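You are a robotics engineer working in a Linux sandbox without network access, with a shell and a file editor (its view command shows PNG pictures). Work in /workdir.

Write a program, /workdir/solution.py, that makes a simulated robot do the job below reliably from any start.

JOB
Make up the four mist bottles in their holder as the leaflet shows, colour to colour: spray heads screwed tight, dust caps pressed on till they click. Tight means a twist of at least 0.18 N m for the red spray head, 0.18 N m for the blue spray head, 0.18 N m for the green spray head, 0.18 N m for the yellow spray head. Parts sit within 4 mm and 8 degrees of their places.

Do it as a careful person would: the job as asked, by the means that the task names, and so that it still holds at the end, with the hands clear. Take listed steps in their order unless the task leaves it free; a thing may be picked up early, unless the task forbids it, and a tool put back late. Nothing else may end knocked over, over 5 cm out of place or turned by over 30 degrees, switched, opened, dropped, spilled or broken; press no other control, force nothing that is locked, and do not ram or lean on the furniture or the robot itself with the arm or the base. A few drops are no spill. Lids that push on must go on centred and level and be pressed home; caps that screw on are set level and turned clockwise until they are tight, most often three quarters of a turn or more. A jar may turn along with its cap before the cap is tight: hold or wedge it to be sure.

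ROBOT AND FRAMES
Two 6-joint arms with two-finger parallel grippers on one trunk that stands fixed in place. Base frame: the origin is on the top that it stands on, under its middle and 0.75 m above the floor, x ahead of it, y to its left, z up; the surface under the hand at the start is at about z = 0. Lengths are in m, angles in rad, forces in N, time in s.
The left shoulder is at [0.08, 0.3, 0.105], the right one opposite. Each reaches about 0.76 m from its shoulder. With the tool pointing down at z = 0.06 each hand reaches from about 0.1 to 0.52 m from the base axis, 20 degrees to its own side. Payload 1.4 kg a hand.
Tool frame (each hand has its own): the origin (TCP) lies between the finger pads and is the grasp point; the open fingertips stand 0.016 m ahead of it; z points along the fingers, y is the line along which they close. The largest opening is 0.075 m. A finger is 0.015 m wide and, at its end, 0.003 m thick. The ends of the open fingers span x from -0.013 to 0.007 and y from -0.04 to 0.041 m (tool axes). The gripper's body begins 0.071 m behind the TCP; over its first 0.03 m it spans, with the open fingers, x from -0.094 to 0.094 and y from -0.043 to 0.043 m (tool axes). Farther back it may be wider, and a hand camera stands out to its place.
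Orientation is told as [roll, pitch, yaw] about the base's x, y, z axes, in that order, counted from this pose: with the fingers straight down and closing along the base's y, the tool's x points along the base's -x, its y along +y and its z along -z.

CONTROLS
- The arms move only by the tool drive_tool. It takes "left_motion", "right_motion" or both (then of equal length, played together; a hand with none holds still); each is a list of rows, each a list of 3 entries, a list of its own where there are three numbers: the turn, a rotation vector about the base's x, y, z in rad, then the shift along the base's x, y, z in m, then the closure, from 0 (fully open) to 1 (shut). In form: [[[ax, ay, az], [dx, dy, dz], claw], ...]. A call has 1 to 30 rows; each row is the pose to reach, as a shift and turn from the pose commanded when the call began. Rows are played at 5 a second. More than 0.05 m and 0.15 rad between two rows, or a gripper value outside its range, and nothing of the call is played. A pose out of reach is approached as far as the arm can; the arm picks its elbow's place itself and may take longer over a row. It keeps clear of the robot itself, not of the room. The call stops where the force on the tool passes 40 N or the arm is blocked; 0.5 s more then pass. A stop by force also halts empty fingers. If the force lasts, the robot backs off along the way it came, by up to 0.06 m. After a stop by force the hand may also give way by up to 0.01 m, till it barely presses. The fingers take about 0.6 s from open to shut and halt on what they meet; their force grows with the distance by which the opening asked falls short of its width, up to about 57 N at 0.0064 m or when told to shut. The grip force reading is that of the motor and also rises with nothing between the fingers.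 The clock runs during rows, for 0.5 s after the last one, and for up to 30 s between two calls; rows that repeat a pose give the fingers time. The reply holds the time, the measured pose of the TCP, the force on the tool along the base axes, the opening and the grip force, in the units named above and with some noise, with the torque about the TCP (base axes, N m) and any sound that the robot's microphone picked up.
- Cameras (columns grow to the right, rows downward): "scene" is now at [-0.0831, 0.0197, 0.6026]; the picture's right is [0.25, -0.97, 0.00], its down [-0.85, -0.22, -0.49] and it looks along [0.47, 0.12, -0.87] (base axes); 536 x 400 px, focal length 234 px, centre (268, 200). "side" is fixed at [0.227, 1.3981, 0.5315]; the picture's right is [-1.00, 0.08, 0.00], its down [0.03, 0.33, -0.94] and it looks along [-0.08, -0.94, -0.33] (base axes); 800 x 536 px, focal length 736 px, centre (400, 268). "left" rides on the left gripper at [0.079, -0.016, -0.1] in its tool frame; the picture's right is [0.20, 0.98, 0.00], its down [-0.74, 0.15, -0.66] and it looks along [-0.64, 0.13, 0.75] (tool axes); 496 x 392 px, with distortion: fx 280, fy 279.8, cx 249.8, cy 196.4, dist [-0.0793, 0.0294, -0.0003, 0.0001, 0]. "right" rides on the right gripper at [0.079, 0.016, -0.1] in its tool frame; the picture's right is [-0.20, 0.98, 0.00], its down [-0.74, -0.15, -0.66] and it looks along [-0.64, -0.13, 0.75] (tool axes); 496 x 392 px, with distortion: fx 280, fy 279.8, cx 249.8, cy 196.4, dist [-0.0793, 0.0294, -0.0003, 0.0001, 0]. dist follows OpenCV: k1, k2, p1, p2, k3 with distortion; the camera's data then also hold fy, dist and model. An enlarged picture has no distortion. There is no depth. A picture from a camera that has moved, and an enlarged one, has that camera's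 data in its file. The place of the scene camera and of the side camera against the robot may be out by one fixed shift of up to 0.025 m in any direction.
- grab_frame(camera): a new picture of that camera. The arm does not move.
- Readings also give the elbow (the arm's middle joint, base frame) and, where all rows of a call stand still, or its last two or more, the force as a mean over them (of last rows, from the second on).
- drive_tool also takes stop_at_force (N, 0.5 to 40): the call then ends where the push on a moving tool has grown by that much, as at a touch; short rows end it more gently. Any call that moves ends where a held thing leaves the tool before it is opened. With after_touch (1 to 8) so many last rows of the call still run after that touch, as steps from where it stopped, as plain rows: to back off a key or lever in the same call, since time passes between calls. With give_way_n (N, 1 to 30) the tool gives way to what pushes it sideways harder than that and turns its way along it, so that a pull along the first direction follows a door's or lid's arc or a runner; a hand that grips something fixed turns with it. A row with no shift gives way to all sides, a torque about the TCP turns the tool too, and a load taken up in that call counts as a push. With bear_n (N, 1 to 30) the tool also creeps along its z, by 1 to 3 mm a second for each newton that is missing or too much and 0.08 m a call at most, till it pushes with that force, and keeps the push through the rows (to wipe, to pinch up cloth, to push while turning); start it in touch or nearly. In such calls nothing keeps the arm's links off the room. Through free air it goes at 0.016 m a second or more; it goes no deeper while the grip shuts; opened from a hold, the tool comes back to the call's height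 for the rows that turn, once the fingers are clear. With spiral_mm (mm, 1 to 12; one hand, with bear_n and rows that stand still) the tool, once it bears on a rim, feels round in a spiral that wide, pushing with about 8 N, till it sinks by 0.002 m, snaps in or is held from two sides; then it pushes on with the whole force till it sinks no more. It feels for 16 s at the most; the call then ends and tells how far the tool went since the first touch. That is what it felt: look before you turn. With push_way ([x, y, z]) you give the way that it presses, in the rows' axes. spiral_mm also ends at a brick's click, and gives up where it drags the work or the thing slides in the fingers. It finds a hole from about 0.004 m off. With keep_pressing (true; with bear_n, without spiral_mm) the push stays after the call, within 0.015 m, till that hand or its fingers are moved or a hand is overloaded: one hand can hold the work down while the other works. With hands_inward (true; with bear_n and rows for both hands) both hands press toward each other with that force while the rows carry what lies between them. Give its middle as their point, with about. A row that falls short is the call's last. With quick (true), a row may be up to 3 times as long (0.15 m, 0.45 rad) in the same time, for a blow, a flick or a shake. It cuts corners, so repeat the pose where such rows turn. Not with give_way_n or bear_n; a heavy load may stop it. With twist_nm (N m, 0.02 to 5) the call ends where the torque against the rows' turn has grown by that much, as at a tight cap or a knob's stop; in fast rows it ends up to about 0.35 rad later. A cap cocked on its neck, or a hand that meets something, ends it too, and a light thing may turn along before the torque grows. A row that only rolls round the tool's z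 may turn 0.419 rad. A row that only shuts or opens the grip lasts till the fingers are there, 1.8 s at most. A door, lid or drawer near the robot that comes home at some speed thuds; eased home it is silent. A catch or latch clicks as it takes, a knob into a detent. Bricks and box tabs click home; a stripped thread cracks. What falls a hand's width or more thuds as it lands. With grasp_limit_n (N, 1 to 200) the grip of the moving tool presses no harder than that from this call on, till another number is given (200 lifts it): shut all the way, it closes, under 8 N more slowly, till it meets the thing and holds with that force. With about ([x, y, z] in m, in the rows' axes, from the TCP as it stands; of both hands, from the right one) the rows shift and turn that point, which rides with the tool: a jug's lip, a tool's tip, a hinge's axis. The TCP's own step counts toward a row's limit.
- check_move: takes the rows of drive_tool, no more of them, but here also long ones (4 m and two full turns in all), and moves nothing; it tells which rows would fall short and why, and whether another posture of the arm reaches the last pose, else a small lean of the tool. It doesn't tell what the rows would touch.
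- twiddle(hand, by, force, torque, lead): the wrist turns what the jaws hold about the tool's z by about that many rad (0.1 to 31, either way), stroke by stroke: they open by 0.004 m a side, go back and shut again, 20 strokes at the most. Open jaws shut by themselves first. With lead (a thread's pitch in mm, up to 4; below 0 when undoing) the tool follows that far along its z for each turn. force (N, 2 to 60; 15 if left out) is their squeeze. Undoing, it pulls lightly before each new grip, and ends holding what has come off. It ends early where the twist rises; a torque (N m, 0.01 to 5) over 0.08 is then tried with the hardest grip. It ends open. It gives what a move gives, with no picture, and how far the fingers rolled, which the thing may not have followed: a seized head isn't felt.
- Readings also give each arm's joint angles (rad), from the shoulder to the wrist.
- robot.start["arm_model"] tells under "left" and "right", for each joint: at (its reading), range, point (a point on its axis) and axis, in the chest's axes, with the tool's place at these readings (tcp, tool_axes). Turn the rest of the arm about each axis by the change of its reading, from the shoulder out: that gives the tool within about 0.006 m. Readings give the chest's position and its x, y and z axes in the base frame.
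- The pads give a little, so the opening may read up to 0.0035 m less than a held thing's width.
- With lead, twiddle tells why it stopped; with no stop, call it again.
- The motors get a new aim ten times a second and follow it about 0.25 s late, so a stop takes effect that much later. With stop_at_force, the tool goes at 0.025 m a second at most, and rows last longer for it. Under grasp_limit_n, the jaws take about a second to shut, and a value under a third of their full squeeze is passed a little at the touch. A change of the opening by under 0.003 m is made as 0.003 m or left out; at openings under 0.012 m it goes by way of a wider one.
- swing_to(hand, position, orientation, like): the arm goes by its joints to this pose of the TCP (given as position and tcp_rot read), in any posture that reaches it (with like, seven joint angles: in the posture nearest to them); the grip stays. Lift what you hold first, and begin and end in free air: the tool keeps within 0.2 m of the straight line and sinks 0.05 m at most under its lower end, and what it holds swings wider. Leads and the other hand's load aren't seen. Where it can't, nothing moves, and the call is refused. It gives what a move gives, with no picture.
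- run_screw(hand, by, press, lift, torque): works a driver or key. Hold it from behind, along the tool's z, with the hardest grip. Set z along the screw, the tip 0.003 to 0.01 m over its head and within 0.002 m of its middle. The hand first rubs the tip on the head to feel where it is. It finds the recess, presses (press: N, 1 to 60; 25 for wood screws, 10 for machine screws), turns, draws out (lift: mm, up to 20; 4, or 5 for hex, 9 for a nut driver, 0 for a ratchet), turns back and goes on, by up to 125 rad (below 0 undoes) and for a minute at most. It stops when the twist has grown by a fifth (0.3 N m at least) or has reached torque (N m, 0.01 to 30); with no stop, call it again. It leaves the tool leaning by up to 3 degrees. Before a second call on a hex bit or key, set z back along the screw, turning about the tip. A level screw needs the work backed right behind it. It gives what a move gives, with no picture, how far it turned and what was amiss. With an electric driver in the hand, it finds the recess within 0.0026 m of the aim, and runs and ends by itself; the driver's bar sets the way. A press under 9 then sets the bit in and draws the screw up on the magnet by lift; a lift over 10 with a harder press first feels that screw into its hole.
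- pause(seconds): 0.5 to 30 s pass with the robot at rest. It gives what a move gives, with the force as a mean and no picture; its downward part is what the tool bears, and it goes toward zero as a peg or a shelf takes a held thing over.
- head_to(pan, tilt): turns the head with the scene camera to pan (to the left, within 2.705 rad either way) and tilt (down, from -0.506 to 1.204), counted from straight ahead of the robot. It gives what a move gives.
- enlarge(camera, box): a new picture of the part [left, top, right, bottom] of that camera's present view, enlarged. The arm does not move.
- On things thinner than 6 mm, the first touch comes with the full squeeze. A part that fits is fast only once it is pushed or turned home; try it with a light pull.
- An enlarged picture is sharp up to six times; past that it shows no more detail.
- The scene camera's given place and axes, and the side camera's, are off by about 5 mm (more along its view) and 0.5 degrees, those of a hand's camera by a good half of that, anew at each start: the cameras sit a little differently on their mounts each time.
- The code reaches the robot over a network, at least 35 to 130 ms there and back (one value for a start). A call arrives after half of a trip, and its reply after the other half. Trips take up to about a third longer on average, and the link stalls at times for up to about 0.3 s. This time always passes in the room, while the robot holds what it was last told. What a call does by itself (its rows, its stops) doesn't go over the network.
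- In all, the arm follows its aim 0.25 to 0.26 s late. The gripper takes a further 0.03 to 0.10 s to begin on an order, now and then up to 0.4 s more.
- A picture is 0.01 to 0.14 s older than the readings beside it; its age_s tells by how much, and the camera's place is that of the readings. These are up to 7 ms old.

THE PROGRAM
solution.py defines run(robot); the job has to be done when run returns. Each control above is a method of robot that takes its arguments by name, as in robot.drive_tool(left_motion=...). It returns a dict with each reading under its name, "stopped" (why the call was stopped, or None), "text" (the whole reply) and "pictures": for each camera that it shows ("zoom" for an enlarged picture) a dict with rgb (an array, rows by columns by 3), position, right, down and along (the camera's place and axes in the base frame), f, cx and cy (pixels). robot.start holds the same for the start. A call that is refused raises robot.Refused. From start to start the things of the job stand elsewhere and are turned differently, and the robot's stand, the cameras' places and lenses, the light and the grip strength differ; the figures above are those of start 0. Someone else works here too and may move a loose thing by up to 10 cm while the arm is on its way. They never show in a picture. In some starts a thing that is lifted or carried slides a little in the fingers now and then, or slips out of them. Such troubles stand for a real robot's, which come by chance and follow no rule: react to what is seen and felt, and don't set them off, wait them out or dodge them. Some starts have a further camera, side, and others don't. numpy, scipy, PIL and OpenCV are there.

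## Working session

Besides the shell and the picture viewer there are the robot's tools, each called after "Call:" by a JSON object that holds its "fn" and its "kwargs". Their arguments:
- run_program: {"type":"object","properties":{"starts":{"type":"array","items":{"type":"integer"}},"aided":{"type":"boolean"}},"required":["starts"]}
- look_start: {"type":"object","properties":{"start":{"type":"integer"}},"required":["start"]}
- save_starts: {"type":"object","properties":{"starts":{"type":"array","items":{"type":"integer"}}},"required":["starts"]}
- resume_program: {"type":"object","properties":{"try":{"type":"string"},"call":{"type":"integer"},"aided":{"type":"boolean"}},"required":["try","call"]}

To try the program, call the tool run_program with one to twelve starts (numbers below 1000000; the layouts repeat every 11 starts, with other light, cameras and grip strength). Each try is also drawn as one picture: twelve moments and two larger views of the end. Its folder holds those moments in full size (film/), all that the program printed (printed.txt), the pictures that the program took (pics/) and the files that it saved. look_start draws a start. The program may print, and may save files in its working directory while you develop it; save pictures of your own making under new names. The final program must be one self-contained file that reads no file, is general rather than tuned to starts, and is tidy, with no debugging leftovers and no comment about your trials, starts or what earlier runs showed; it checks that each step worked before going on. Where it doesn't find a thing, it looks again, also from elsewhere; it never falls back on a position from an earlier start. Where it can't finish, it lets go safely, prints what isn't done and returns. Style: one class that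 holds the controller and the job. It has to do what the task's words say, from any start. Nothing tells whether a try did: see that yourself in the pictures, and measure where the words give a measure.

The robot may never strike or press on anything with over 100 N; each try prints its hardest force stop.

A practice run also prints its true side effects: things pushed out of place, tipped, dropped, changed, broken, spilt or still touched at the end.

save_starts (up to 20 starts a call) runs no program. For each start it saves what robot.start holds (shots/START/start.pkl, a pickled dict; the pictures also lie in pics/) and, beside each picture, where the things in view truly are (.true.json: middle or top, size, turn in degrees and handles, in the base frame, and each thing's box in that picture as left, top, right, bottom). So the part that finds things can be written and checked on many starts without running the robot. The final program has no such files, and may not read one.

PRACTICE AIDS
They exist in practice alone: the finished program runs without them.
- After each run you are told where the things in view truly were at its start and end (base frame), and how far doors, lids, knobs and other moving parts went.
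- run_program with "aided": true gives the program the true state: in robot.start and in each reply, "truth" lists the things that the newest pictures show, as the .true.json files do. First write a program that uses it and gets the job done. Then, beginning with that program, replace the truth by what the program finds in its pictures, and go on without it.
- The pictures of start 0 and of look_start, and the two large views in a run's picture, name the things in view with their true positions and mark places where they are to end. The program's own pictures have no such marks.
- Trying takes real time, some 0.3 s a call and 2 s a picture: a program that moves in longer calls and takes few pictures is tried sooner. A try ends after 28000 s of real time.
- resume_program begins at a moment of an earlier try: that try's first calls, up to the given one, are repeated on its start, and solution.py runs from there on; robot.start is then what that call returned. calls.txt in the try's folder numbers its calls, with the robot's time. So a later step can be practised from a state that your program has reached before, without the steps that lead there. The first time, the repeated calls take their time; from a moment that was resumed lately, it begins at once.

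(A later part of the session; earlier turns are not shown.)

```bash
cd /workdir/src; cat h_ops.py
```

```text
    # ------------------------------------------------------------ handling parts

    def lose(self, thing):
        """Forgets where a thing is; one that has left the jaws is taken to lie on the table below."""
        if thing.parent in self.arms:
            thing.parent.held = None
            self.put(thing, None, laid_down(thing.kind, self.frame(thing)), on_table(0.01, 0.2))
        thing.known = thing.done = False

    def is_there(self, thing):
        """Tells whether the scene camera shows a thing where it was, or at least does not gainsay that."""
        thing.known, thing.missed = True, False
        thing.known = thing in self.look("scene", [thing], self.bounds(thing)) or not thing.missed
        return thing.known

    def find(self, thing):
        """Seeks a thing that was not where it should be: first where it stood, then everywhere."""
        for arm in self.arms:
            self.park(arm)
        thing.known = thing.parent is not None
        for stand in (self.holder, self.rack):
            if not self.is_there(stand):
                self.find_moved(stand)
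        if not (thing.known and self.is_there(thing)):
            self.hunt([thing], self.frame(thing)[:3, 3])
        if not thing.known:
            thing.tries += 2
            raise RuntimeError(f"the {thing.name} was not found")

    def find_moved(self, stand):
        """Seeks the holder or the rack anew and keeps it the same way round."""
        before, sense = self.frame(stand), stand.sense
        self.find_stands([stand])
        if not stand.known:
            self.put(stand, None, before, on_table(0.005, 0.05))
        if stand.local[:3, 0] @ before[:3, 0] < 0:
            self.flip(stand)
        stand.sense = sense

    def watch(self, arm, wanted, points, sure=lambda: True, wide=False):
        """Looks with a hand's camera, then from elsewhere, until the wanted things are seen well enough.

        A wide look only checks that none of them is missing from where it should show.
        """
        unseen, other = list(wanted), self.other(arm)
        for thing in wanted:
            thing.missed = False
        for camera in (arm.name, "scene", other.name):
            if camera != other.name or self.take_view(other, points.mean(0), owners=wanted):
                sought = [thing for thing in wanted if thing in unseen or thing is arm.held]
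                seen = self.look(camera, sought, None if wide and camera == arm.name else points)
                unseen = [thing for thing in unseen if thing not in seen]
                if sure() and not any(thing.missed or not wide for thing in unseen):
                    break
        if wide:
            self.park(other)
        for thing in unseen:
            if thing.missed:
                if thing is not arm.held:
                    self.lose(thing)
                raise RuntimeError(f"the {thing.name} is not where it should be")

    def line_up(self, arm, aim, wanted, points, sure=lambda: True):
        """Looks and corrects until the hand is where aim() wants it."""
        for _ in range(3):
            self.settle(arm, aim())
            self.watch(arm, wanted, points, sure)
            if np.linalg.norm(between(self.frame(arm), aim())[:3]) < 0.0025 and sure():
                break
        self.park(self.other(arm))
        self.settle(arm, aim())

    def holds(self, arm, way):
        return way.widths[0] - 0.004 < arm.gap < way.widths[1] + 0.003

    def check_grip(self, arm):
        if not self.holds(arm, arm.held.way):
            raise RuntimeError(f"the {arm.held.name} has slipped")

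    def goal(self, part):
        return self.frame(part.support) @ part.seat

    def misfit(self, thing, goal):
        """How far a thing is off a pose: sideways, upward, and in the lean of its axis."""
        frame = self.frame(thing)
        off = (frame - goal)[:3] @ np.r_[thing.form.middle, 1]
        return math.hypot(*off[:2]), off[2], angle_between(frame[:3, 2], goal[:3, 2])

    def is_seated(self, part):
        aside, above, lean = self.misfit(part, self.goal(part))
        loose = part.kind in ("head", "cap") and not part.done
        return (part.parent is part.support and aside < 0.004 and -0.013 < above < (0.006 if loose else 0.0035)
                and lean < (0.25 if loose else 0.1))

    def pick_up(self, part):
        if part.kind == "cap" and part.parent is None:
            self.make_out_ends(part, 2)
        arm, part.way, grip = self.plan_pick(part, self.goal(part))
        planned, way = self.frame(part), part.way
        off = self.standoff(arm, planned @ grip, part)
        self.set_jaws(arm, way.opening)
        self.reach(arm, pose(off) @ planned @ grip)
        self.watch(arm, [part], self.bounds(part), wide=True)
        change = between(planned, self.frame(part))
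        if np.linalg.norm(change[:3]) > 0.012 or np.linalg.norm(change[3:]) > 0.25:
            return
        gripped = carry(self.frame(part), way.centred.mean(0) + np.outer((-0.02, 0.02), Z))
        self.line_up(arm, lambda: pose(0.03 * unit(off)) @ self.frame(part) @ grip, [part], gripped)
        self.settle(arm, self.frame(part) @ grip)
        self.set_jaws(arm, 0, way.force)
        if not self.holds(arm, way):
            self.loosen(part, self.leeway(part))
            raise RuntimeError(f"the jaws missed the {part.name}")
        if part.parent:
            self.loosen(part.parent, 0.2 * self.leeway(part.parent))
        self.take_hold(arm, part)
        arm.retreat = pose(way.lift * Z) @ self.frame(arm)
        self.withdraw(arm)
        self.check_grip(arm)
        self.loosen(part, 0.4 * SLIP)
        self.look(arm.name, [part], self.bounds(part))

    def take_hold(self, arm, part):
        """The flat jaws have brought the part to the middle between them."""
        self.hand_over(part, arm)
        arm.held, offsets = part, part.way.centred @ part.local[:3, :3].T
        self.loosen(part, [0.001, 0.003, 0.001, 0.05, 0.02, 0.05 if len(offsets) > 1 else 0.3])
        rows = np.array([lever(offset)[1] for offset in offsets]) @ self.selector(part.slot)
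        self.observe(rows, -(part.local[:3, 3] + offsets)[:, 1], np.full(len(rows), 0.0003 if len(rows) > 1 else 0.002))

    def deliver(self, part):
        """Puts a held part in its place, or on the table where another grip can take it on."""
        arm = part.parent
        spin, merit = self.plan_place(arm, self.goal(part)) if part.way is STYLES[part.kind] else (None, 0)
        if merit < 0.1 or part.tries % 3 == 2:
            rest = self.plan_rest(arm, self.goal(part))
            if rest.merit > (merit + 0.05 if merit < 0.1 else 0.1):
                part.tries += part.tries % 3 == 2
                return self.lay_aside(arm, rest.frame)
        if merit <= 0:
            raise RuntimeError(f"the {part.name} cannot be brought to its place")
        return self.put_down(arm, part.support, part.seat @ spin)

    def lay_aside(self, arm, rest):
        thing = arm.held
        spin, merit = self.plan_place(arm, rest)
        if merit <= 0:
            raise RuntimeError(f"the {thing.name} cannot be put down")
        self.reach(arm, pose(thing.way.lift * Z) @ rest @ spin @ inverse(thing.local))
        for height in (0.02, 0.001):
            self.loosen(thing, 0.3 * SLIP)
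            self.look(arm.name, [thing])
            self.settle(arm, pose(height * Z) @ rest @ spin @ inverse(thing.local), rounds=3)
        self.release(arm, None, laid_down(thing.kind, self.frame(thing)), on_table(0.003, 0.06))

    def put_down(self, arm, support, seat):
        part, way = arm.held, arm.held.way

        def aim(height):
            return pose(height * Z) @ self.frame(support) @ seat @ inverse(part.local)

        def line_up(height):
            rim = way.entry[0] - 0.008
            self.line_up(arm, lambda: aim(height), [part, support], carry(self.goal(part), np.outer((rim - 0.025, rim + 0.035), Z)),
                         lambda: self.doubt(part, support, rim - height) < way.sure)

        self.reach(arm, aim(way.lift))
        self.check_grip(arm)
        self.loosen(part, 0.4 * SLIP)
        self.watch(arm, [part, support], self.bounds(part, support), wide=True)
        for height in way.entry:
            line_up(height)
        self.slide(arm, aim(way.drop), 0.3)
        if self.misfit(part, self.goal(part))[1] < way.slack + 0.003:
            self.settle(arm, aim(way.drop), rounds=2)
        self.loosen(part, 0.3 * SLIP)
        self.look(arm.name, [part])
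        aside, above, _ = self.misfit(part, self.goal(part))
        if aside > 0.006 or above > way.slack:
            raise RuntimeError(f"the {part.name} does not go onto its seat")
        self.release(arm, support, seat, 0.4 * PLAY)

    def release(self, arm, parent, local, sigmas):
        """Opens the jaws, draws back, and makes sure that the thing has stayed."""
        thing = arm.held
        self.set_jaws(arm, thing.way.opening)
        arm.held = None
        arm.retreat = pose(self.standoff(arm, self.frame(arm), thing)) @ self.frame(arm)
        self.put(thing, parent, local, sigmas)
        if parent:
            self.loosen(self.holder, 0.2 * SHOVE)
        self.withdraw(arm)
        self.watch(arm, [thing], self.bounds(thing))

    # ------------------------------------------------------------ screwing and pressing

    def stroke(self, arm, head, grip, angles, hard):
        """Grips a head, turns it while pressing the bottle down, lets go and turns back; gives why it stopped."""
        way = STYLES["screw"]
        self.line_up(arm, lambda: pose(self.frame(head)[:3, 3]) @ turn(2, angles[0]) @ grip, [head, head.support],
                     carry(self.frame(head), np.outer((-0.03, 0.04), Z)))
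        self.set_jaws(arm, 0, 200 if hard else 25)
        if not self.holds(arm, way):
            raise RuntimeError(f"the jaws missed the {head.name}")
        sinks = np.minimum((angles[0] - angles) / math.tau * PITCH, max(head.local[2, 3] - HEAD_HOME, 0))
        tools = pose(self.frame(head)[:3, 3] - np.outer(sinks, Z)) @ turn(2, angles) @ grip
        postures = self.pushing(arm, tools, 25 if hard else 10)
        stopped = (self.follow(arm, postures[:1], 0.4, touching=True)
                   or self.follow(arm, postures[1:], 0.5 if hard else 0.9, touching=True, twist_nm=TIGHT if hard else 0.15))
        if not stopped:
            self.move(arm, solve_joints(arm.base, tools[-1:]), 0.6, touching=True)
        LOGSTROKE(self, arm, head)
        reached = np.linalg.norm(tools[:, :3, :3] - self.frame(arm)[:3, :3], axis=(1, 2)).argmin()
        self.set_jaws(arm, way.opening)
        head.local = pose(-sinks[reached] * Z) @ head.local
        self.loosen(head, [0.0004, 0.0004, 0.001, 0.01, 0.01, 0])
        self.loosen(head.support, [0.0008, 0.0008, 0.0002, 0.008, 0.008, 0])
        self.loosen(self.holder, np.array([0.001, 0.001, 0, 0, 0, 0.006]) * (1 + hard))
        self.move(arm, solve_joints(arm.base, tools[reached::-1]))
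        return stopped

    def screw(self, head):
        """Turns a head down, and on until it has twice stopped the hand with the full twist."""
        way = STYLES["screw"]
        arm, grip, angles = self.plan_strokes(head)
        self.set_jaws(arm, way.opening)
        self.reach(arm, pose(self.frame(head)[:3, 3]) @ turn(2, angles[0]) @ grip @ pose(-way.back * Z))
        self.watch(arm, [head, head.support], self.bounds(head, head.support), wide=True)
        stops, stopped = 0, None
        for _ in range(10 + math.ceil(30 / np.ptp(angles))):
            hard = bool(stopped) or head.local[2, 3] < HEAD_HOME + 0.0005
            stopped = self.stroke(arm, head, grip, angles[:10] if hard else angles, hard)
            stops += bool(hard and stopped and "torque" in stopped and head.local[2, 3] < HEAD_HOME + 0.002)
            if stops == 2:
                self.put(head, head.support, pose(HEAD_HOME * Z), [0.0002, 0.0002, 0.0005, 0.004, 0.004, 0.001])
                return self.withdraw(arm)
        raise RuntimeError(f"the {head.name} does not get tight")

    def press(self, cap):
        """Presses a cap with the shut fingertips until it clicks."""
        way = STYLES["press"]
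        arm, grip = self.plan_press(cap)

        def aim(height):
            return pose(self.frame(cap)[:3, 3] + height * Z) @ grip

        self.set_jaws(arm, 0)
        self.reach(arm, aim(way.lift))
        for force in (20, 27):
            snaps = self.snaps
            self.line_up(arm, lambda: aim(0.008), [cap], self.bounds(cap))
            self.settle(arm, aim(0.0015))
            if not self.follow(arm, self.pushing(arm, aim(-0.001)[None], force), 0.25, touching=True):
                self.move(arm, solve_joints(arm.base, aim(0.003)[None]), 0.5, touching=True)
            self.loosen(cap, [0.0005, 0.0005, 0.002, 0.03, 0.03, 0])
            self.loosen(self.holder, 0.2 * SHOVE)
            if self.snaps > snaps:
                return self.withdraw(arm)
        self.withdraw(arm)
        self.watch(arm, [cap, cap.support], self.bounds(cap, cap.support))
        if cap.local[2, 3] > CAP_HOME + 0.0007:
            raise RuntimeError(f"the {cap.name} does not click")
        return None

    # ------------------------------------------------------------ the job

    def attend(self, part):
        """Does whatever a part needs next until it is in its place and fast."""
        for _ in range(10):
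            if not part.known or not part.support.known:
                self.find(part.support if part.known else part)
            elif part.parent in self.arms:
                self.deliver(part)
            elif not self.is_seated(part):
                self.pick_up(part)
            else:
                if part.kind == "head":
                    self.screw(part)
                elif part.kind == "cap":
                    self.press(part)
                part.done = True
                return
        raise RuntimeError(f"the {part.name} does not get to its place")

    def next_part(self):
        """The part in a hand, else the least tried one of the earliest step that is left."""
        waiting = [next(((stage, part) for stage, part in enumerate(stack) if not part.done), None) for stack in self.stacks]
        waiting = [(stage, part) for stage, part in filter(None, waiting) if part.tries < PATIENCE]
        held = [arm.held for arm in self.arms if arm.held]
        return next(iter(held), None) or min(waiting, key=lambda each: (each[0], each[1].tries), default=(0, None))[1]

    def recover(self):
        """Frees the hands after something went wrong."""
        self.note(self.robot.pause(seconds=0.5))
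        for arm in self.arms:
            if arm.held and not self.holds(arm, arm.held.way):
                self.lose(arm.held)
            if not arm.held and arm.claw == 1:
                self.set_jaws(arm, min(arm.gap + 0.018, 0.075))
            self.withdraw(arm)
            if arm.held and arm.held.tries >= PATIENCE:
                self.let_go(arm)

    def let_go(self, arm):
        """Puts what a hand holds on the table."""
        for _ in range(3):
            with contextlib.suppress(RuntimeError, self.robot.Refused):
                rest = self.plan_rest(arm) if arm.held else None
                if rest and rest.merit > 0:
                    self.lay_aside(arm, rest.frame)
        if arm.held:
            with contextlib.suppress(RuntimeError, self.robot.Refused):
                lowered = pose(-self.bounds(arm.held)[:, 2].min() * Z) @ self.frame(arm)
                self.follow(arm, solve_joints(arm.base, lowered[None]), stop_at_force=8)
            self.lose(arm.held)
            self.set_jaws(arm, 0.075)

    def inspect(self):
        """With the hands clear, makes sure that what was done still holds."""
        for arm in self.arms:
            self.park(arm)
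        for bottle, _, head, cap in self.stacks:
            shown = [part for part in (bottle, head, cap) if part.done]
            if shown:
                self.look("scene", shown, self.bounds(*shown))
            for part in shown:
                part.done = self.is_seated(part)

    def work(self):
        for _ in range(2):
            while part := self.next_part():
                if part.kind == "tube" and part.parent is self.rack:
                    self.share_out_tubes()
                    part = self.next_part()
                try:
                    self.attend(part)
                except (RuntimeError, self.robot.Refused):
                    part.tries += 1
                    with contextlib.suppress(RuntimeError, self.robot.Refused):
                        self.recover()
            self.inspect()
            if not self.next_part():
                break

    def run(self):
        try:
            self.get_ready()
            self.work()
        except (RuntimeError, self.robot.Refused) as trouble:
            print("Stopped:", trouble)
        left = [f"{part.name} of the {colour} bottle" for colour, stack in zip(COLOURS, self.stacks)
                for part in stack if not part.done]
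        print("Not done: " + ", ".join(left) if left else "All four bottles are made up.")
```

```bash
cd /workdir/src; cat a2_const.py >/dev/null; cat b2_plan.py c_est.py
```

```text
# ---------------------------------------------------------------- grips and clearance

PARK = np.array([0, -0.9, 2.0, -0.2, 0, 0])
SPINS = turn(2, np.radians(np.arange(0, 360, 10)))
PITCH = 0.0028
PATIENCE = 6    # failures after which a part is given up
TIGHT = 0.25    # N m, well over what the job asks for


def style(stations, point, leans, best_lean, opening, back, lift, deeper=0.0, **more):
    """Grips at heights on a part's axis, with the tool leaning from that axis by some degrees.

    A nearly level tool goes `deeper`.  The part's `centred` points come to lie midway between the jaws.
    """
    grips = [pose(station * Z) @ turn(1, -math.radians(lean)) @ DOWN
             @ pose(np.interp(lean, (50, 80), (0, deeper)) * Z - point)
             for station in stations for lean in leans]
    dislike = [0.15 * rank + 0.002 * abs(abs(lean) - best_lean) for rank in range(len(stations)) for lean in leans]
    return Record(grips=np.array(grips), dislike=np.array(dislike), opening=opening, back=back, lift=lift,
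                  centred=np.outer(stations[0] + np.array([-0.008, 0.008]), Z), **more)


def askew(station, depth, skews, opening, widths):
    """Grips on a lying part that are turned about the tool's z, as far as from end to end."""
    way = style((station,), (0, 0, depth), range(-130, 131, 10), 90, opening, 0.035, 0.035, widths=widths, force=15)
    keep = way.dislike < 0.09
    way.grips = (way.grips[keep, None] @ turn(2, np.radians(skews))).reshape(-1, 4, 4)
    way.dislike, way.centred = np.repeat(way.dislike[keep], len(skews)), station * Z[None]
    return way


def endwise(length, depth):
    """Grips on the two ends of a lying part."""
    grips = pose(length / 2 * Z) @ turn(0, np.radians([-90, 90])) @ pose(-depth * Z)
    return Record(grips=grips, dislike=np.zeros(2), opening=length + 0.014, back=0.035, lift=0.035,
                  centred=length / 2 * Z + 0.008 * AROUND[::8], widths=(length, length), force=15)


# A carried part is lined up at the `entry` heights over its seat until its place is known within `sure`.
# It is lowered to `drop` over the seat, and let go if it gets within `slack` of it.
STYLES = {
    "bottle": style((0.09, 0.07), (-0.004, 0, 0.003), range(-110, 111, 10), 25, 0.075, 0.075, 0.065,
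                    widths=(0.046, 0.046), force=20, entry=(0.043,), drop=0.0005, slack=0.015, sure=0.0015),
    "tube": style((0.1295,), (0.0005, 0, 0.0105), range(-60, 101, 10), 45, 0.03, 0.055, 0.138, deeper=0.003,
                  widths=(0.0098, 0.0098), force=15, entry=(0.125, 0.02), drop=0.002, slack=0.008, sure=0.002),
    "head": style((0.009,), (-0.002, 0, 0.008), range(-130, 131, 10), 85, 0.05, 0.055, 0.06,
                  widths=(0.03, 0.03), force=20, entry=(0.028, 0.011), drop=0.001, slack=0.0085, sure=0.001),
    "cap": style((0.017,), (-0.002, 0, 0.009), range(-130, 131, 10), 80, 0.044, 0.055, 0.06,
                 widths=(0.0232, 0.0232), force=20, entry=(0.03,), drop=0.001, slack=0.0085, sure=0.001),
    "screw": style((0.0105,), (-0.003, 0, 0.008), range(0, 51, 5), 0, 0.046, 0.045, 0.01, widths=(0.03, 0.03)),
    "press": style((0.03,), (0.004, 0, 0.0154), range(0, 61, 10), 15, 0.0, 0.02, 0.03),
}
# These grips need less room.  They only serve to take a part to a better place on the table.
SPARE_STYLES = {
    "bottle": [style((0.095, 0.05), (-0.002, 0, 0.007), range(-110, 111, 10), 25, 0.062, 0.04, 0.035,
                     widths=(0.046, 0.046), force=20),
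               style((0.129,), (-0.001, 0, 0.0105), range(-110, 111, 10), 25, 0.04, 0.03, 0.025,
                     widths=(0.022, 0.022), force=20)],
    "tube": [],
    "head": [style((0.009,), (-0.001, 0, 0.0095), range(-155, 156, 10), 85, 0.042, 0.035, 0.035, widths=(0.03, 0.03), force=20),
             endwise(0.0438, 0.0125), askew(0.013, 0.01, (-45, -25, 25, 45), 0.06, (0.018, 0.05))],
    "cap": [style((0.015,), (-0.001, 0, 0.0095), range(-145, 146, 10), 90, 0.035, 0.035, 0.035, widths=(0.0233, 0.0233), force=20),
            endwise(0.03, 0.009), askew(0.015, 0.009, (-55, -25, 25, 55), 0.048, (0.0233, 0.038))],
}
SEATS = {"bottle": pose(0.005 * Z), "tube": pose(0.019 * Z), "head": pose(0.129 * Z), "cap": pose(0.02 * Z)}
HEAD_HOME, CAP_HOME = 0.12, 0.0187    # heights on the bottle and on the head when screwed and pressed home


def spun(frames):
    """Frames of round parts turned about their axes in steps, the first with its y level."""
    level = frames @ turn(2, np.arctan2(frames[..., 2, 1], frames[..., 2, 0]))
    return level[..., None, :, :] @ SPINS


def obstacles(bodies):
    """The solids of some bodies as arrays, each solid about its own middle."""
    pieces = [(piece, frame) for _, form, frame in bodies for piece in form.solids]
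    return Record(inverse=inverse(np.array([frame @ pose(piece.middle) for piece, frame in pieces])),
                  sizes=np.array([np.r_[piece.half, piece.taper] for piece, _ in pieces]))


def distances(points, sizes):
    """Signed distances from points, given in the solids' frames, to boxes and cones."""
    (x, y, z), (a, b, c, taper) = np.moveaxis(points, -1, 0), np.moveaxis(sizes, -1, 0)
    radial = (np.hypot(x, y) - a + abs(taper) * c - taper * np.clip(z, -c, c)) / np.hypot(1, taper)
    boxy = np.isnan(taper)
    gaps = np.where(boxy, abs(x) - a, radial), np.where(boxy, abs(y) - b, -1), abs(z) - c
    return np.sqrt(sum(gap.clip(0) ** 2 for gap in gaps)) + functools.reduce(np.maximum, gaps).clip(None, 0)


def clearance(arm, joints, gap, world, load=None, enough=0.025):
    """The room round an arm and its load in many postures, less a pad that grows away from the fingertips."""
    frames = link_frames(arm.base, joints)
    least = np.full(len(joints), enough)
    own = obstacles([(arm, form, pose()) for link, form in LIMBS if link < 2] + [(arm, FOOT, pose())])
    below = np.concatenate([frames[:, :2], np.broadcast_to(arm.base, (len(joints), 1, 4, 4))], axis=1)
    places = np.concatenate([np.broadcast_to(world.inverse, (len(joints),) + world.inverse.shape),
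                             own.inverse @ inverse(below)], axis=1)
    sizes = np.vstack([world.sizes, own.sizes + np.outer((1, 0, 0), (0.015, 0.015, 0.015, 0))])
    for link, form, offset in arm_shapes(arm.side, gap)[:-1] + ([(6, load.form, load.local)] if load else []):
        placed = frames[:, link] @ offset
        count = len(sizes) if link == 6 else len(world.sizes)
        centres = np.einsum("nmij,nj->nmi", places[:, :count, :3], placed @ np.r_[form.middle, 1])
        rows, columns = np.nonzero(distances(centres, sizes[:count]) < form.radius + 0.012 + least[:, None].clip(0))
        local = places[rows, columns] @ placed[rows]
        for piece in form.solids:
            pad = 0.012 if link < 6 else max(0, -0.045 * offset[2] @ np.r_[piece.middle, 1])
            apart = distances(local[:, :3] @ np.r_[piece.middle, 1], sizes[columns]) - np.linalg.norm(piece.half)
            near = (apart - pad < least[rows]) & (least[rows] > -0.01)
            apart = distances(carry(local[near], piece.skin), sizes[columns[near], None]).min(1, initial=1)
            np.minimum.at(least, rows[near], apart - pad if link > 1 else 2.5 * (apart - 0.003))
    return least


def lowest(arm, joints):
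    """The height of the lowest point of the forearm and the hand in many postures."""
    frames = link_frames(arm.base, joints)
    return np.min([carry(frames[:, link] @ offset, piece.corners)[..., 2].min(1)
                   for link, form, offset in arm_shapes(arm.side, arm.gap) if link > 1 for piece in form.solids], axis=0)


def joint_line(start, end, step=0.04):
    return np.linspace(start, end, math.ceil(abs(end - start).max() / step) + 2)


def longest_run(flags):
    """Indices of the longest stretch of true flags round a circle."""
    runs = [list(group) for good, group in itertools.groupby(range(2 * len(flags)), lambda i: flags[i % len(flags)])
            if good]
    return np.array(max(runs, key=len, default=[]), int)[:len(flags)] % len(flags)


class MistBottleJob:
    """The controller of both arms and the job that they do."""

    def __init__(self, robot):
        self.robot = robot
        self.errors, self.covariance = np.zeros(0), np.zeros((0, 0))
        self.scene_slot = self.add_errors([0.015] * 3 + [0.003, 0.003, 0.005] + [0.007] * 3)
        self.gains = {name: white_balance(picture["rgb"]) for name, picture in robot.start["pictures"].items()}
        self.random = np.random.default_rng(1)
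        self.snaps = 0
        self.things, self.arms = [], []
        self.add_arm("left", 1)
        self.add_arm("right", -1)
        self.note(robot.start)
        self.lenses = {name: self.as_view(name, robot.start["pictures"][name]) for name in ("scene", "left", "right")}
        self.leaflet, self.holder, self.rack, self.jaws = map(self.add_thing, ("leaflet", "holder", "rack", "jaws"))
        self.bottles, self.heads, self.caps = ([self.add_thing(kind, colour) for colour in COLOURS]
                                               for kind in ("bottle", "head", "cap"))
        self.tubes = [self.add_thing("tube") for _ in SLOTS]
        self.stacks = list(map(list, zip(self.bottles, self.tubes, self.heads, self.caps)))
        for hole, (bottle, tube, head, cap) in zip(HOLES, self.stacks):
            for part, support in ((bottle, self.holder), (tube, bottle), (head, bottle), (cap, head)):
                part.support, part.seat = support, pose(hole * (part is bottle)) @ SEATS[part.kind]

    def add_arm(self, name, side):
        """`home` is where the readings put its shoulder, `base` where that is believed to be."""
        home = pose((0.06, 0.3 * side, 0.105))
        arm = Record(name=name, kind="arm", side=side, home=home, base=home, held=None, retreat=None,
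                     joints=None, aim=None, lag=np.zeros(6), gap=0.075, claw=0.0,
                     stand=self.add_errors([0.015] * 3 + [0.012, 0.012, 1e-5]),
                     offsets=self.add_errors([0.025, 0.025, 0.03, 0.045, 0.03, 0.045]),
                     sag=self.add_errors([1e-5, 0.002, 0.003, 0.007, 0.007, 0.007]),
                     drift=self.add_errors(DRIFT),
                     mount=self.add_errors([0.002, 0.002, 0.005] + [0.0035] * 3))
        self.errors[arm.sag] = SAG
        self.arms.append(arm)
        for tool in home @ pose(WELL_READ) @ DOWN:
            arm.joints = solve_joints(home, tool)
            frame, rows = self.locate(arm)
            self.observe(rows[:3], (tool - frame)[:3, 3], np.full(3, 0.006))

    def note(self, reply):
        """Takes in the readings of a reply."""
        self.snaps += any(line.startswith("heard") and ("snap" in line or "click" in line)
                          for line in reply.get("text", "").splitlines())
        for arm in self.arms:
            q = reply[arm.name + "_joint angles"]
            joints = np.array([-arm.side * q[0], q[1], q[3], q[4], arm.side * (math.pi / 2 - q[5]), -arm.side * q[6]])
            tool = pose(reply[arm.name + "_position"], Rotation.from_euler(
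                "xyz", reply[arm.name + "_tcp_rot"]).as_matrix()) @ DOWN
            finer = solve_joints(arm.home, tool)
            if abs(finer - joints).max() < 0.003:
                joints = finer
            if abs(joints - arm.joints).max() > 0.004:
                kept = np.exp(-np.linalg.norm(joints - arm.joints) / 1.5)
                self.errors[arm.drift] *= kept
                self.rewrite(arm.drift, kept * self.selector(arm.drift), DRIFT * math.sqrt(1 - kept ** 2))
            arm.joints, arm.gap = joints, reply[arm.name + "_finger_gap"]
        return reply

    # ------------------------------------------------------------ the filter

    def add_errors(self, sigmas):
        start, count = len(self.errors), len(sigmas)
        self.errors = np.r_[self.errors, np.zeros(count)]
        self.covariance = np.pad(self.covariance, (0, count))
        self.covariance[start:, start:] = np.diag(np.square(sigmas))
        return slice(start, start + count)

    def selector(self, slot):
        return np.eye(slot.stop - slot.start, len(self.errors), slot.start)

    def rewrite(self, slot, rows, sigmas):
        """Makes the errors in a slot a linear mix of all errors, plus fresh noise."""
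        cross = rows @ self.covariance
        self.covariance[slot], self.covariance[:, slot] = cross, cross.T
        self.covariance[slot, slot] = cross @ rows.T + np.diag(np.square(sigmas))

    def loosen(self, thing, sigmas):
        """Allows for a move of a thing against its parent; a held one turns about the jaws."""
        spread = lever(thing.local[:3, 3] * (thing.parent in self.arms)) * sigmas
        self.covariance[thing.slot, thing.slot] += spread @ spread.T

    def joint_errors(self, arm, joints):
        torques = weight_torques(link_frames(arm.base, joints))
        return self.errors[arm.offsets] + self.errors[arm.drift] + self.errors[arm.sag] * torques

    def true_joints(self, arm):
        return arm.joints + self.joint_errors(arm, arm.joints)

    def frame(self, node):
        """Where a hand or a thing is believed to be."""
        if node is None:
            return pose()
        if node.kind == "arm":
            return tool_pose(node.base, self.true_joints(node))
        return self.frame(node.parent) @ node.local

    def locate(self, node):
        """Its frame, and how the filter's errors move that frame."""
        if node is None:
            return pose(), np.zeros((6, len(self.errors)))
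        if node.kind == "arm":
            frames = link_frames(node.base, self.true_joints(node))
            rows = (self.selector(node.offsets) + self.selector(node.drift)
                    + weight_torques(frames)[:, None] * self.selector(node.sag))
            return frames[6], (jacobian(frames, frames[6, :3, 3]) @ rows
                               + lever((frames[6] - node.base)[:3, 3]) @ self.selector(node.stand))
        parent, rows = self.locate(node.parent)
        frame = parent @ node.local
        return frame, lever(frame[:3, 3] - parent[:3, 3]) @ rows + twice(parent[:3, :3]) @ self.selector(node.slot)

    def locate_camera(self, view):
        if view.arm is None:
            shift, mount = np.split(self.errors[self.scene_slot], [3])
            own_shift, own_mount = np.split(self.selector(self.scene_slot), [3])
            frame = pose(shift) @ view.given @ nudged(pose(), mount)
            return frame, np.pad(own_shift, ((0, 3), (0, 0))) + twice(frame[:3, :3]) @ own_mount
        hand, rows = self.locate(view.arm)
        frame = hand @ CAMERA_MOUNTS[view.arm.name] @ nudged(pose(), self.errors[view.arm.mount])
        return frame, lever(frame[:3, 3] - hand[:3, 3]) @ rows + twice(frame[:3, :3]) @ self.selector(view.arm.mount)

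    def relative(self, located, reference):
        """How the errors move one located frame against another, and the covariance of that."""
        rows = located[1] - lever(located[0][:3, 3] - reference[0][:3, 3]) @ reference[1]
        return rows, rows @ self.covariance @ rows.T

    def correct(self, rows, information, evidence):
        cross = self.covariance @ rows.T
        gain = cross @ np.linalg.inv(np.eye(len(rows)) + information @ rows @ cross)
        self.errors += gain @ evidence
        self.covariance -= gain @ information @ cross.T
        self.covariance = (self.covariance + self.covariance.T) / 2
        for thing in self.things:
            thing.local = nudged(thing.local, self.errors[thing.slot])
            self.errors[thing.slot] = 0
        for arm in self.arms:
            arm.base = nudged(arm.home, self.errors[arm.stand])

    def observe(self, rows, misses, sigmas):
        self.correct(rows, np.diag(1 / np.square(sigmas)), misses / np.square(sigmas))

    def add_thing(self, kind, colour=None):
        thing = Record(slot=self.add_errors([0.01] * 6), kind=kind, colour=colour, form=SHAPES[kind],
                       name=" ".join(filter(None, (colour, NAMES[kind]))),
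                       known=False, missed=False, parent=None, local=pose(), way=None, sense=0.0, score=0.0, done=False, tries=0)
        self.things.append(thing)
        return thing

    def put(self, thing, parent, local, sigmas):
        """Sets a thing's pose on a parent afresh."""
        thing.parent, thing.local, thing.known = parent, local, True
        self.rewrite(thing.slot, 0 * self.selector(thing.slot), sigmas)

    def hand_over(self, thing, parent):
        """Lets a thing ride on another parent from where it now is."""
        located, base = self.locate(thing), self.locate(parent)
        thing.parent, thing.local = parent, inverse(base[0]) @ located[0]
        self.rewrite(thing.slot, twice(base[0][:3, :3].T) @ self.relative(located, base)[0], np.zeros(6))

    def flip(self, thing):
        """Turns a thing that looks alike either way end for end."""
        flipped = thing.local @ FLIPS[thing.kind]
        self.rewrite(thing.slot, lever(flipped[:3, 3] - thing.local[:3, 3]) @ self.selector(thing.slot), np.zeros(6))
        thing.local, thing.sense = flipped, -thing.sense
```

```bash
cd /workdir/src; cat d_see.py f_move.py g_job.py
```

```text
    # ------------------------------------------------------------ seeing

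    def as_view(self, camera, picture):
        arm = next((arm for arm in self.arms if arm.name == camera), None)
        rgb = picture["rgb"].astype(np.float32) * self.gains[camera].astype(np.float32)
        rough = rgb.mean(2) - cv2.blur(rgb.mean(2), (5, 5))
        view = Record(name=camera, arm=arm, rgb=rgb, f=picture["f"], given=camera_pose(picture), layers={},
                      centre=np.array([picture["cx"], picture["cy"]]) - 0.5,
                      grain=np.array([5, 4, 1.2]) + np.median(abs(rough)))
        view.pose = self.locate_camera(view)[0]
        return view

    def shoot(self, camera, points=None, margin=0.012):
        """A picture of a camera's whole view, or enlarged round some points."""
        lens = self.lenses[camera]
        size = np.array(lens.rgb.shape[1::-1])
        half = middle = size / 2
        if points is not None:
            lens.pose = self.locate_camera(lens)[0]
            around = points[:, None] + margin * np.vstack([lens.pose[:3, :2].T, -lens.pose[:3, :2].T])
            pixels = project(lens, around.reshape(-1, 3)).clip(0, size)
            half = size * np.clip((np.ptp(pixels, axis=0) / size).max(), 1 / 6, 1) / 2
            middle = np.clip((pixels.min(0) + pixels.max(0)) / 2, half, size - half)
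        box = [round(float(edge)) for edge in np.r_[middle - half, middle + half]]
        return self.as_view(camera, self.robot.enlarge(camera=camera, box=box)["pictures"]["zoom"])

    def turn_head(self, pan, tilt):
        self.note(self.robot.head_to(pan=float(pan), tilt=float(np.clip(tilt, 0, 1.2))))
        self.lenses["scene"] = self.shoot("scene")
        return self.lenses["scene"]

    def face(self, points):
        """Turns the head to some points unless they are well in view."""
        lens = self.lenses["scene"]
        if not in_frame(lens, project(lens, points), 50).all():
            sight = points.mean(0) - lens.pose[:3, 3]
            self.turn_head(np.clip(heading(sight), -1.3, 1.3), math.atan2(-sight[2], math.hypot(*sight[:2])))

    def bounds(self, *things):
        return np.vstack([carry(self.frame(thing), thing.form.corners) for thing in things])

    def bodies(self, parked=False):
        """All that is known to stand in the room, the robot too, as (owner, shape, frame)."""
        result = [(thing, thing.form, self.frame(thing)) for thing in self.things if thing.known]
        if self.leaflet.known:
            result.append((self.leaflet, BACKDROP, self.frame(self.leaflet) @ inverse(EASEL)))
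        for arm in self.arms:
            frames = link_frames(arm.base, PARK if parked else self.true_joints(arm))
            result += [(arm, form, frames[link] @ offset) for link, form, offset in arm_shapes(arm.side, arm.gap)]
        return result + [(None, form, frame) for form, frame in FIXTURES]

    def screens(self, view, owner, middle, radius):
        """Planes of the solids, other than the owner's, that may hide a ball from the camera."""
        eye, found = view.pose[:3, 3], [np.zeros((0, FACETS + 2, 4))]
        for other, form, frame in self.bodies():
            centre = frame[:3] @ np.r_[form.middle, 1] - eye
            share = np.clip(centre @ (middle - eye) / np.sum((middle - eye) ** 2), 0, 1)
            near = np.linalg.norm(centre - share * (middle - eye)) < form.radius + radius
            if near and not (owner is not None and other is owner):
                found.append(form.planes @ inverse(frame))
        return np.concatenate(found)

    def measure(self, view, thing):
        """Fits a thing in a view without believing it yet."""
        camera, located = self.locate_camera(view), self.locate(thing)
        view.pose = camera[0]
        middle = located[0][:3] @ np.r_[thing.form.middle, 1]
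        sight = middle - view.pose[:3, 3]
        field = math.atan2(math.hypot(*view.rgb.shape[:2]) / 2, view.f)
        axis = view.pose[:3, :3] @ np.r_[np.array(view.rgb.shape[1::-1]) / 2 - view.centre, view.f]
        if angle_between(sight, axis) > 1.3 * field + math.asin(min(1, thing.form.radius / np.linalg.norm(sight))):
            return None
        rows, doubt = self.relative(located, camera)
        screens = self.screens(view, thing.parent if thing is self.jaws else thing, middle, thing.form.radius)
        result = fit(view, thing.form, thing.colour, located[0], doubt + np.diag(FIT_FLOOR ** 2), screens)
        if result:
            result.rows, result.screens = rows, screens
        return result

    def believe(self, result):
        self.correct(result.rows, result.information, result.evidence)

    def convincing(self, thing, result, stricter=0.0):
        return (result is not None and result.quality > GOOD_FIT[thing.kind] + stricter
                and result.surprise < 25 and result.good.sum() > 12)

    def leeway(self, thing):
        return SLIP if thing.parent in self.arms else PLAY if thing.parent else SHOVE

    def see(self, view, wanted=()):
        """Corrects the filter with every known thing that shows, and gives those things.

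        A wanted thing that is not where it should be is sought farther and farther off.
        """
        seen = []
        known = [thing for kind in GOOD_FIT for thing in self.things if thing.kind == kind != "leaflet"]
        for thing, widen in [(thing, 0) for thing in known] + list(itertools.product(wanted, (1, 3))):
            if thing.known and thing not in seen:
                before = self.covariance.copy()
                self.loosen(thing, widen * self.leeway(thing))
                result = self.measure(view, thing)
                if self.convincing(thing, result, 0.04 * widen):
                    self.believe(result)
                    self.tell_ends(view, thing, result)
                    seen.append(thing)
                else:
                    self.covariance = before
                    thing.missed |= result is not None and len(result.edges) > 25
        return seen

    def tell_ends(self, view, thing, result):
        """Gathers the evidence on which way round a loose cap or the holder lies."""
        if thing.kind in HINTS and thing.parent in [None] + self.arms and thing.sense < 3:
            thing.sense += HINTS[thing.kind](view, result.frame, result.screens)
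            if thing.sense < 0:
                self.flip(thing)

    def doubt(self, thing, reference, height=0.0):
        """The standard error, sideways, of a point on a thing's axis against another thing."""
        frame, rows = self.locate(thing)
        point = frame @ pose(height * Z), lever(height * frame[:3, 2]) @ rows
        return math.sqrt(np.trace(self.relative(point, self.locate(reference))[1][:2, :2]))

    # ------------------------------------------------------------ finding

    def distance(self, point):
        """From the nearer shoulder."""
        return min(np.linalg.norm(point - arm.base[:3, 3]) for arm in self.arms)

    def adopt(self, view, thing, frame, result):
        """Takes a thing to rest on the table as fitted, starting from that frame."""
        self.put(thing, None, frame, np.full(6, 0.1) if thing is self.leaflet else on_table(0.1, 1))
        result.rows = self.relative(self.locate(thing), self.locate_camera(view))[0]
        self.believe(result)
        thing.sense = 0.0

    def find_large(self, thing, views):
        """Seeks the leaflet, the holder or the rack by its pattern, and makes sure from nearer."""
        guesses = []
        for view in views:
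            view.pose = self.locate_camera(view)[0]
            for match, frame in scan(view, PATTERNS[thing.kind], RESTS[thing.kind][0], CELLS[thing.kind]):
                for shift in (-0.048, 0, 0.048) if thing is self.rack else (0,):
                    self.put(thing, None, frame @ pose(shift * X), on_table(0.008, 0.05))
                    result = self.measure(view, thing)
                    if result and result.good.sum() > 20 and (thing is not self.leaflet or frame[0, 1] > 0.4):
                        guesses.append((match * result.quality, laid_down(thing.kind, result.frame)))
        for _, frame in sorted(guesses, key=lambda guess: -guess[0])[:4]:
            self.put(thing, None, frame, on_table(0.008, 0.03) + (0, 0, 0.002, 0, 0, 0))
            self.face(self.bounds(thing))
            view = self.shoot("scene", self.bounds(thing), 0.03)
            result = self.measure(view, thing)
            if self.convincing(thing, result):
                self.adopt(view, thing, frame, result)
                self.tell_ends(view, thing, result)
                return
        thing.known = False

    def strays(self, view, colour):
        """The patches of a colour that no known part explains and that may be a part on the table."""
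        view.pose = self.locate_camera(view)[0]
        for patch in blobs(view, colour, 5):
            explained = np.zeros(len(patch), bool)
            for thing in self.things:
                if thing.known and thing.colour == colour:
                    border = 2 + 0.004 * view.f / np.linalg.norm(self.frame(thing)[:3, 3] - view.pose[:3, 3])
                    explained |= silhouette(view, thing.form, self.frame(thing), border)[tuple(patch.astype(int).T[::-1])]
            patch, spots = patch[~explained], []
            for height in (0.014, 0.07) if explained.mean() < 0.7 else ():
                spot = on_level(view, patch.mean(0), height)[0]
                scale = view.f / ((spot - view.pose[:3, 3]) @ view.pose[:3, 2])
                if 0.0001 < len(patch) / scale ** 2 < 0.005 and self.distance(spot) < 0.74 and spot[0] > -0.12:
                    spots += [spot] * int(unhidden(view, spot[None] + 0.008 * Z, self.screens(view, None, spot, 0))[0])
            if spots:
                yield patch, np.array(spots)

    def identify(self, view, colour, patch):
        """Tries every loose part of a colour, in every way that it can rest, on a patch."""
        tries, middle = [], on_level(view, patch.mean(0), 0.04)[0]
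        for thing in self.things:
            if thing.colour != colour or thing.known and thing.parent is not None:
                continue
            screens = self.screens(view, thing, middle, 0.12)
            doubt = np.diag(on_table(0.014 if thing.kind == "bottle" else 0.003, 0.17) ** 2 + FIT_FLOOR ** 2)
            doubt[2, 2] += 0.002 ** 2
            for rest, rise in itertools.product(RESTS[thing.kind], (0, -0.024, 0.024)):
                if rise and not (thing.kind == "bottle" and is_upright(rest)):
                    continue
                spot = on_level(view, patch.mean(0), rest[2] @ (0, 0, MIDDLES[thing.kind] + rise, 1))[0] * (1, 1, 0)
                yaws = [0] if is_upright(rest) else np.arange(0, math.pi if thing.kind == "cap" else math.tau, 0.449)
                for frame in pose(spot) @ turn(2, np.array(yaws)) @ rest:
                    result = fit(view, thing.form, colour, frame, doubt, screens)
                    if self.convincing(thing, result):
                        result.screens = screens
                        score = result.quality * coverage(view, thing.kind, colour, result, patch, screens)
                        tries.append((score, thing, frame, result))
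        score, thing, frame, result = max(tries, key=lambda each: each[0], default=(0, None, None, None))
        if score > (thing.score + 0.1 if thing and thing.known else 0.5):
            thing.score = score
            self.adopt(view, thing, frame, result)
            self.tell_ends(view, thing, result)

    def missing(self, colour):
        return [thing for thing in self.things if thing.colour == colour and not thing.known]

    def search(self, view):
        """Looks closely at the stray patches in a camera's present view while their colour is missing."""
        for colour in COLOURS:
            for _, spots in self.strays(view, colour) if self.missing(colour) else ():
                close = self.shoot(view.name, spots, 0.085)
                for patch, _ in self.strays(close, colour):
                    if self.missing(colour) and in_frame(close, patch, 8).all():
                        self.identify(close, colour, patch)
                if not self.missing(colour):
                    break

    # ------------------------------------------------------------ moving

    def follow(self, arm, postures, pace=1.0, touching=False, **stops):
        """Drives through true postures and gives the reason if that was stopped.

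        In free air the rows count from where the arm is, in touch from where it was last sent.
        """
        postures = np.array(postures)
        if np.isnan(postures).any():
            raise RuntimeError(f"the {arm.name} arm does not reach")
        aims = postures - self.joint_errors(arm, postures - self.joint_errors(arm, postures))
        aims = np.vstack([arm.aim if touching else arm.joints, aims])
        aims = np.vstack([joint_line(a, b, 0.02) for a, b in zip(aims, aims[1:])])
        change = np.diff(tool_pose(arm.home, aims), axis=0)
        effort = np.max([np.linalg.norm(change[:, :3, 3], axis=1) / 0.04, abs(np.diff(aims, axis=0)).max(1) / 0.14,
                         np.linalg.norm(change[:, :3, :3], axis=(1, 2)) / math.sqrt(2) / 0.125], axis=0)
        effort = np.r_[0, np.cumsum(effort + 1e-9)] / pace
        marks = np.r_[np.linspace(0, effort[-1], math.ceil(effort[-1]) + 1), effort[-1]]
        aims = np.array([np.interp(marks, effort, column) for column in aims.T]).T
        lags = np.array(list(itertools.accumulate(
            np.diff(aims, axis=0), lambda lag, step: np.clip(lag + 4 * step, -BACKLASH, BACKLASH), initial=arm.lag)))
        for first in range(0, len(aims) - 1, 28):
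            start, *poses = tool_pose(arm.home, (aims + lags - lags[0])[first:first + 29])
            rows = [[step[3:].tolist(), step[:3].tolist(), arm.claw] for step in (between(start, end) for end in poses)]
            reply = self.note(self.robot.drive_tool(**{arm.name + "_motion": rows}, **stops))
            arm.aim, arm.lag = (arm.joints, np.zeros(6)) if reply["stopped"] else (aims[-1], lags[-1])
            if reply["stopped"]:
                return reply["stopped"]
        return None

    def move(self, arm, postures, pace=1.0, touching=False):
        stopped = self.follow(arm, postures, pace, touching)
        if stopped:
            raise RuntimeError(stopped)

    def travel(self, arm, goal, optional=False):
        """Goes round everything to a posture and tells whether there was a way."""
        postures = [] if np.isnan(goal).any() else self.route(arm, goal)
        if not len(postures) and not optional:
            raise RuntimeError(f"the {arm.name} arm finds no clear way")
        for posture in postures:
            self.move(arm, [posture])
            if np.linalg.norm(between(self.frame(arm), tool_pose(arm.base, posture))[:3]) > 0.03:
                raise RuntimeError(f"the {arm.name} arm fell short")
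        return len(postures) > 0

    def slide(self, arm, goal, pace=0.5, touching=False):
        """Takes the tool to a pose in a straight line."""
        start = self.frame(arm)
        step = between(start, goal)
        count = math.ceil(max(np.linalg.norm(step[:3]) / 0.012, np.linalg.norm(step[3:]) / 0.1, 1))
        poses = np.array([nudged(start, step * (index + 1) / count) for index in range(count)])
        self.move(arm, solve_joints(arm.base, poses), pace, touching)

    def settle(self, arm, goal, within=0.0007, rounds=4):
        """Slides to a pose and works off what the soft joints leave, but does not force its way."""
        for round_ in range(rounds):
            apart, askew = np.linalg.norm(between(self.frame(arm), goal).reshape(2, 3), axis=1)
            if apart < within and askew < 0.013 + 10 * within:
                break
            if round_ > 1 and apart > 0.005:
                raise RuntimeError(f"the {arm.name} hand is blocked")
            self.slide(arm, goal, 0.4)

    def pushing(self, arm, tools, force):
        """Postures to aim for so that the soft arm presses down at these poses."""
        joints = solve_joints(arm.base, tools)
        return np.array([posture - force * jacobian(frames, frames[6, :3, 3])[2] / STIFFNESS
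                         for posture, frames in zip(joints, link_frames(arm.base, joints))])

    def set_jaws(self, arm, gap, force=20):
        if gap == 0 or abs(arm.gap - gap) > 0.002:
            arm.claw = float(np.clip(1 - gap / 0.075, 0, 1))
            self.note(self.robot.drive_tool(**{arm.name + "_motion": [[[0, 0, 0], [0, 0, 0], arm.claw]]},
                                            grasp_limit_n=force))

    def park(self, arm, swing=0.0):
        posture = PARK + np.r_[swing * arm.side, np.zeros(5)]
        if abs(self.true_joints(arm) - posture).max() > 0.15:
            self.travel(arm, posture)

    def other(self, arm):
        return self.arms[arm is self.arms[0]]

    def reach(self, arm, tool):
        """Takes a hand to a pose, with the other one out of the way."""
        self.park(self.other(arm))
        self.travel(arm, solve_joints(arm.base, tool))
        arm.retreat = tool

    def withdraw(self, arm):
        """Goes straight back to the last pose that was clear of the work."""
        tool, arm.retreat = arm.retreat, None
        if tool is not None:
            self.settle(arm, tool, 0.005, rounds=2)


    # ------------------------------------------------------------ getting to know the table

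    def look(self, camera, wanted, points=None):
        """Looks at some points, or at all that a hand's camera shows, and gives the things seen."""
        if camera == "scene":
            self.face(points)
        return self.see(self.shoot(camera, points, 0.03), wanted)

    def take_view(self, arm, target, ranges=(0.2, 0.26), owners=(), used=(), along=None, margin=0.02):
        """Takes a hand's camera to where it sees a point and tells whether it got there."""
        posture = self.viewpoint(arm, target, ranges, owners, used, along, margin)
        return posture is not None and self.travel(arm, posture, optional=True)

    def view_by_either(self, target, **wishes):
        """The free arm, nearer one first, that could be taken to see a point."""
        for arm in sorted(self.arms, key=lambda arm: np.linalg.norm(target - arm.base[:3, 3])):
            self.park(self.other(arm))
            if not arm.held and self.take_view(arm, target, **wishes):
                return arm
        return None

    def open_spots(self):
        """Points just over the table where a part might lie within reach."""
        world = obstacles(self.bodies())
        free = distances(carry(world.inverse, SPOTS), world.sizes[:, None]).min(0) > 0.005
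        if self.leaflet.known:
            x, y, _ = carry(EASEL @ inverse(self.frame(self.leaflet)), SPOTS).T
            free &= (y < np.where(abs(x) < 0.22, 0, 0.2)) & (x < 0.85)
        return SPOTS[free & np.array([self.distance(spot) < 0.66 for spot in SPOTS])]

    def hunt(self, wanted, near):
        """Seeks parts with the scene camera, then with the hands' where that could not see, then everywhere."""
        spots = self.open_spots()
        apart, unseen = np.linalg.norm(spots[:, None] - spots, axis=2), np.ones(len(spots), bool)
        for by_hand, everywhere in ((False, True), (True, False), (True, True)):
            left = unseen | everywhere
            for _ in range(16):
                if all(thing.known for thing in wanted) or not left.any():
                    break
                appeal = (apart[:, left] < 0.14).sum(1) - 50 * np.linalg.norm(spots - near, axis=1)
                index = np.where(left, appeal, -np.inf).argmax()
                left &= apart[index] > 0.06
                if not by_hand:
                    self.face(spots[index][None])
                    view = self.shoot("scene", spots[index][None], 0.2)
                elif arm := self.view_by_either(spots[index], ranges=(0.26, 0.34)):
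                    view = self.shoot(arm.name)
                else:
                    continue
                self.see(view)
                self.search(view)
                framed = in_frame(view, project(view, spots), 20) & (apart[index] < 0.35)
                shown = framed & unhidden(view, spots, self.screens(view, None, spots[index], 0.35))
                unseen &= ~shown
                left &= ~(shown if by_hand else framed)

    def find_stands(self, wanted):
        """Seeks large things with the scene camera, if need be with the arms swung aside."""
        for swing in (0.0, 0.7, -0.6):
            if not all(thing.known for thing in wanted):
                for arm in self.arms:
                    self.park(arm, swing)
                views = [self.turn_head(pan, 0.95) for pan in (0.7, -0.7, 0.0)]
                for thing in wanted:
                    if not thing.known:
                        self.find_large(thing, views)

    def calibrate(self, arm):
        """Learns the errors of an arm and its camera from views of its jaws and of what has been found."""
        things = [thing for thing in self.things if thing.known and thing.kind in ("head", "cap", "holder", "bottle")]
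        places = np.array([self.bounds(thing).mean(0) for thing in things])
        crowd = (np.linalg.norm(places[:, None] - places, axis=2) < 0.2).sum(1).astype(float)
        crowd -= 25 * (np.linalg.norm(places - arm.base[:3, 3], axis=1) - 0.35).clip(0)
        used, good = [], 0
        self.put(self.jaws, arm, pose(), [1e-4] * 6)
        self.jaws.known = False
        self.park(self.other(arm))
        for _ in range(9):
            index = crowd.argmax()
            crowd -= 2 * (np.linalg.norm(places - places[index], axis=1) < 0.1)
            if self.take_view(arm, places[index], (0.28, 0.36), [things[index]], used, margin=0.025 + 0.02 / (1 + good)):
                used.append(arm.joints)
                view = self.shoot(arm.name)
                result = self.measure(view, self.jaws)
                if result and result.quality > 0.7 and result.surprise < 25:
                    self.believe(result)
                good += len(self.see(view)) >= 2
                self.search(view)
            if good == 4:
                break

    def make_out_ends(self, thing, along):
        """Looks along one of its axes at a thing whose two ends have not been told apart."""
        used = []
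        for _ in range(4):
            if thing.sense > 0.6:
                return
            points = self.bounds(thing)
            arm = self.view_by_either(points.mean(0), owners=[thing], used=used, along=self.frame(thing)[:3, along])
            if arm:
                used.append(arm.joints)
                self.look(arm.name, [thing], points)

    def get_ready(self):
        for arm in self.arms:
            self.move(arm, [arm.joints - (0, 0.8, 0, 0, 0, 0), PARK])
        self.find_stands([self.holder, self.leaflet, self.rack])
        for thing in (self.holder, self.rack):
            if not thing.known:
                raise RuntimeError(f"the {thing.name} was not found")
        for tube, slot in zip(self.tubes, SLOTS):
            self.put(tube, self.rack, pose(slot + 0.011 * Z), [0.0012, 0.0012, 0.0004, 0.01, 0.01, 0.001])
        for pan in (0.0, -0.7, 0.7):
            self.search(self.turn_head(pan, 0.95))
        for arm in self.arms:
            self.calibrate(arm)
        for arm in self.arms:
            self.park(arm)
        self.hunt(self.bottles + self.heads + self.caps, self.frame(self.holder)[:3, 3])
        self.make_out_ends(self.holder, 1)
        self.holder.sense = math.inf
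```

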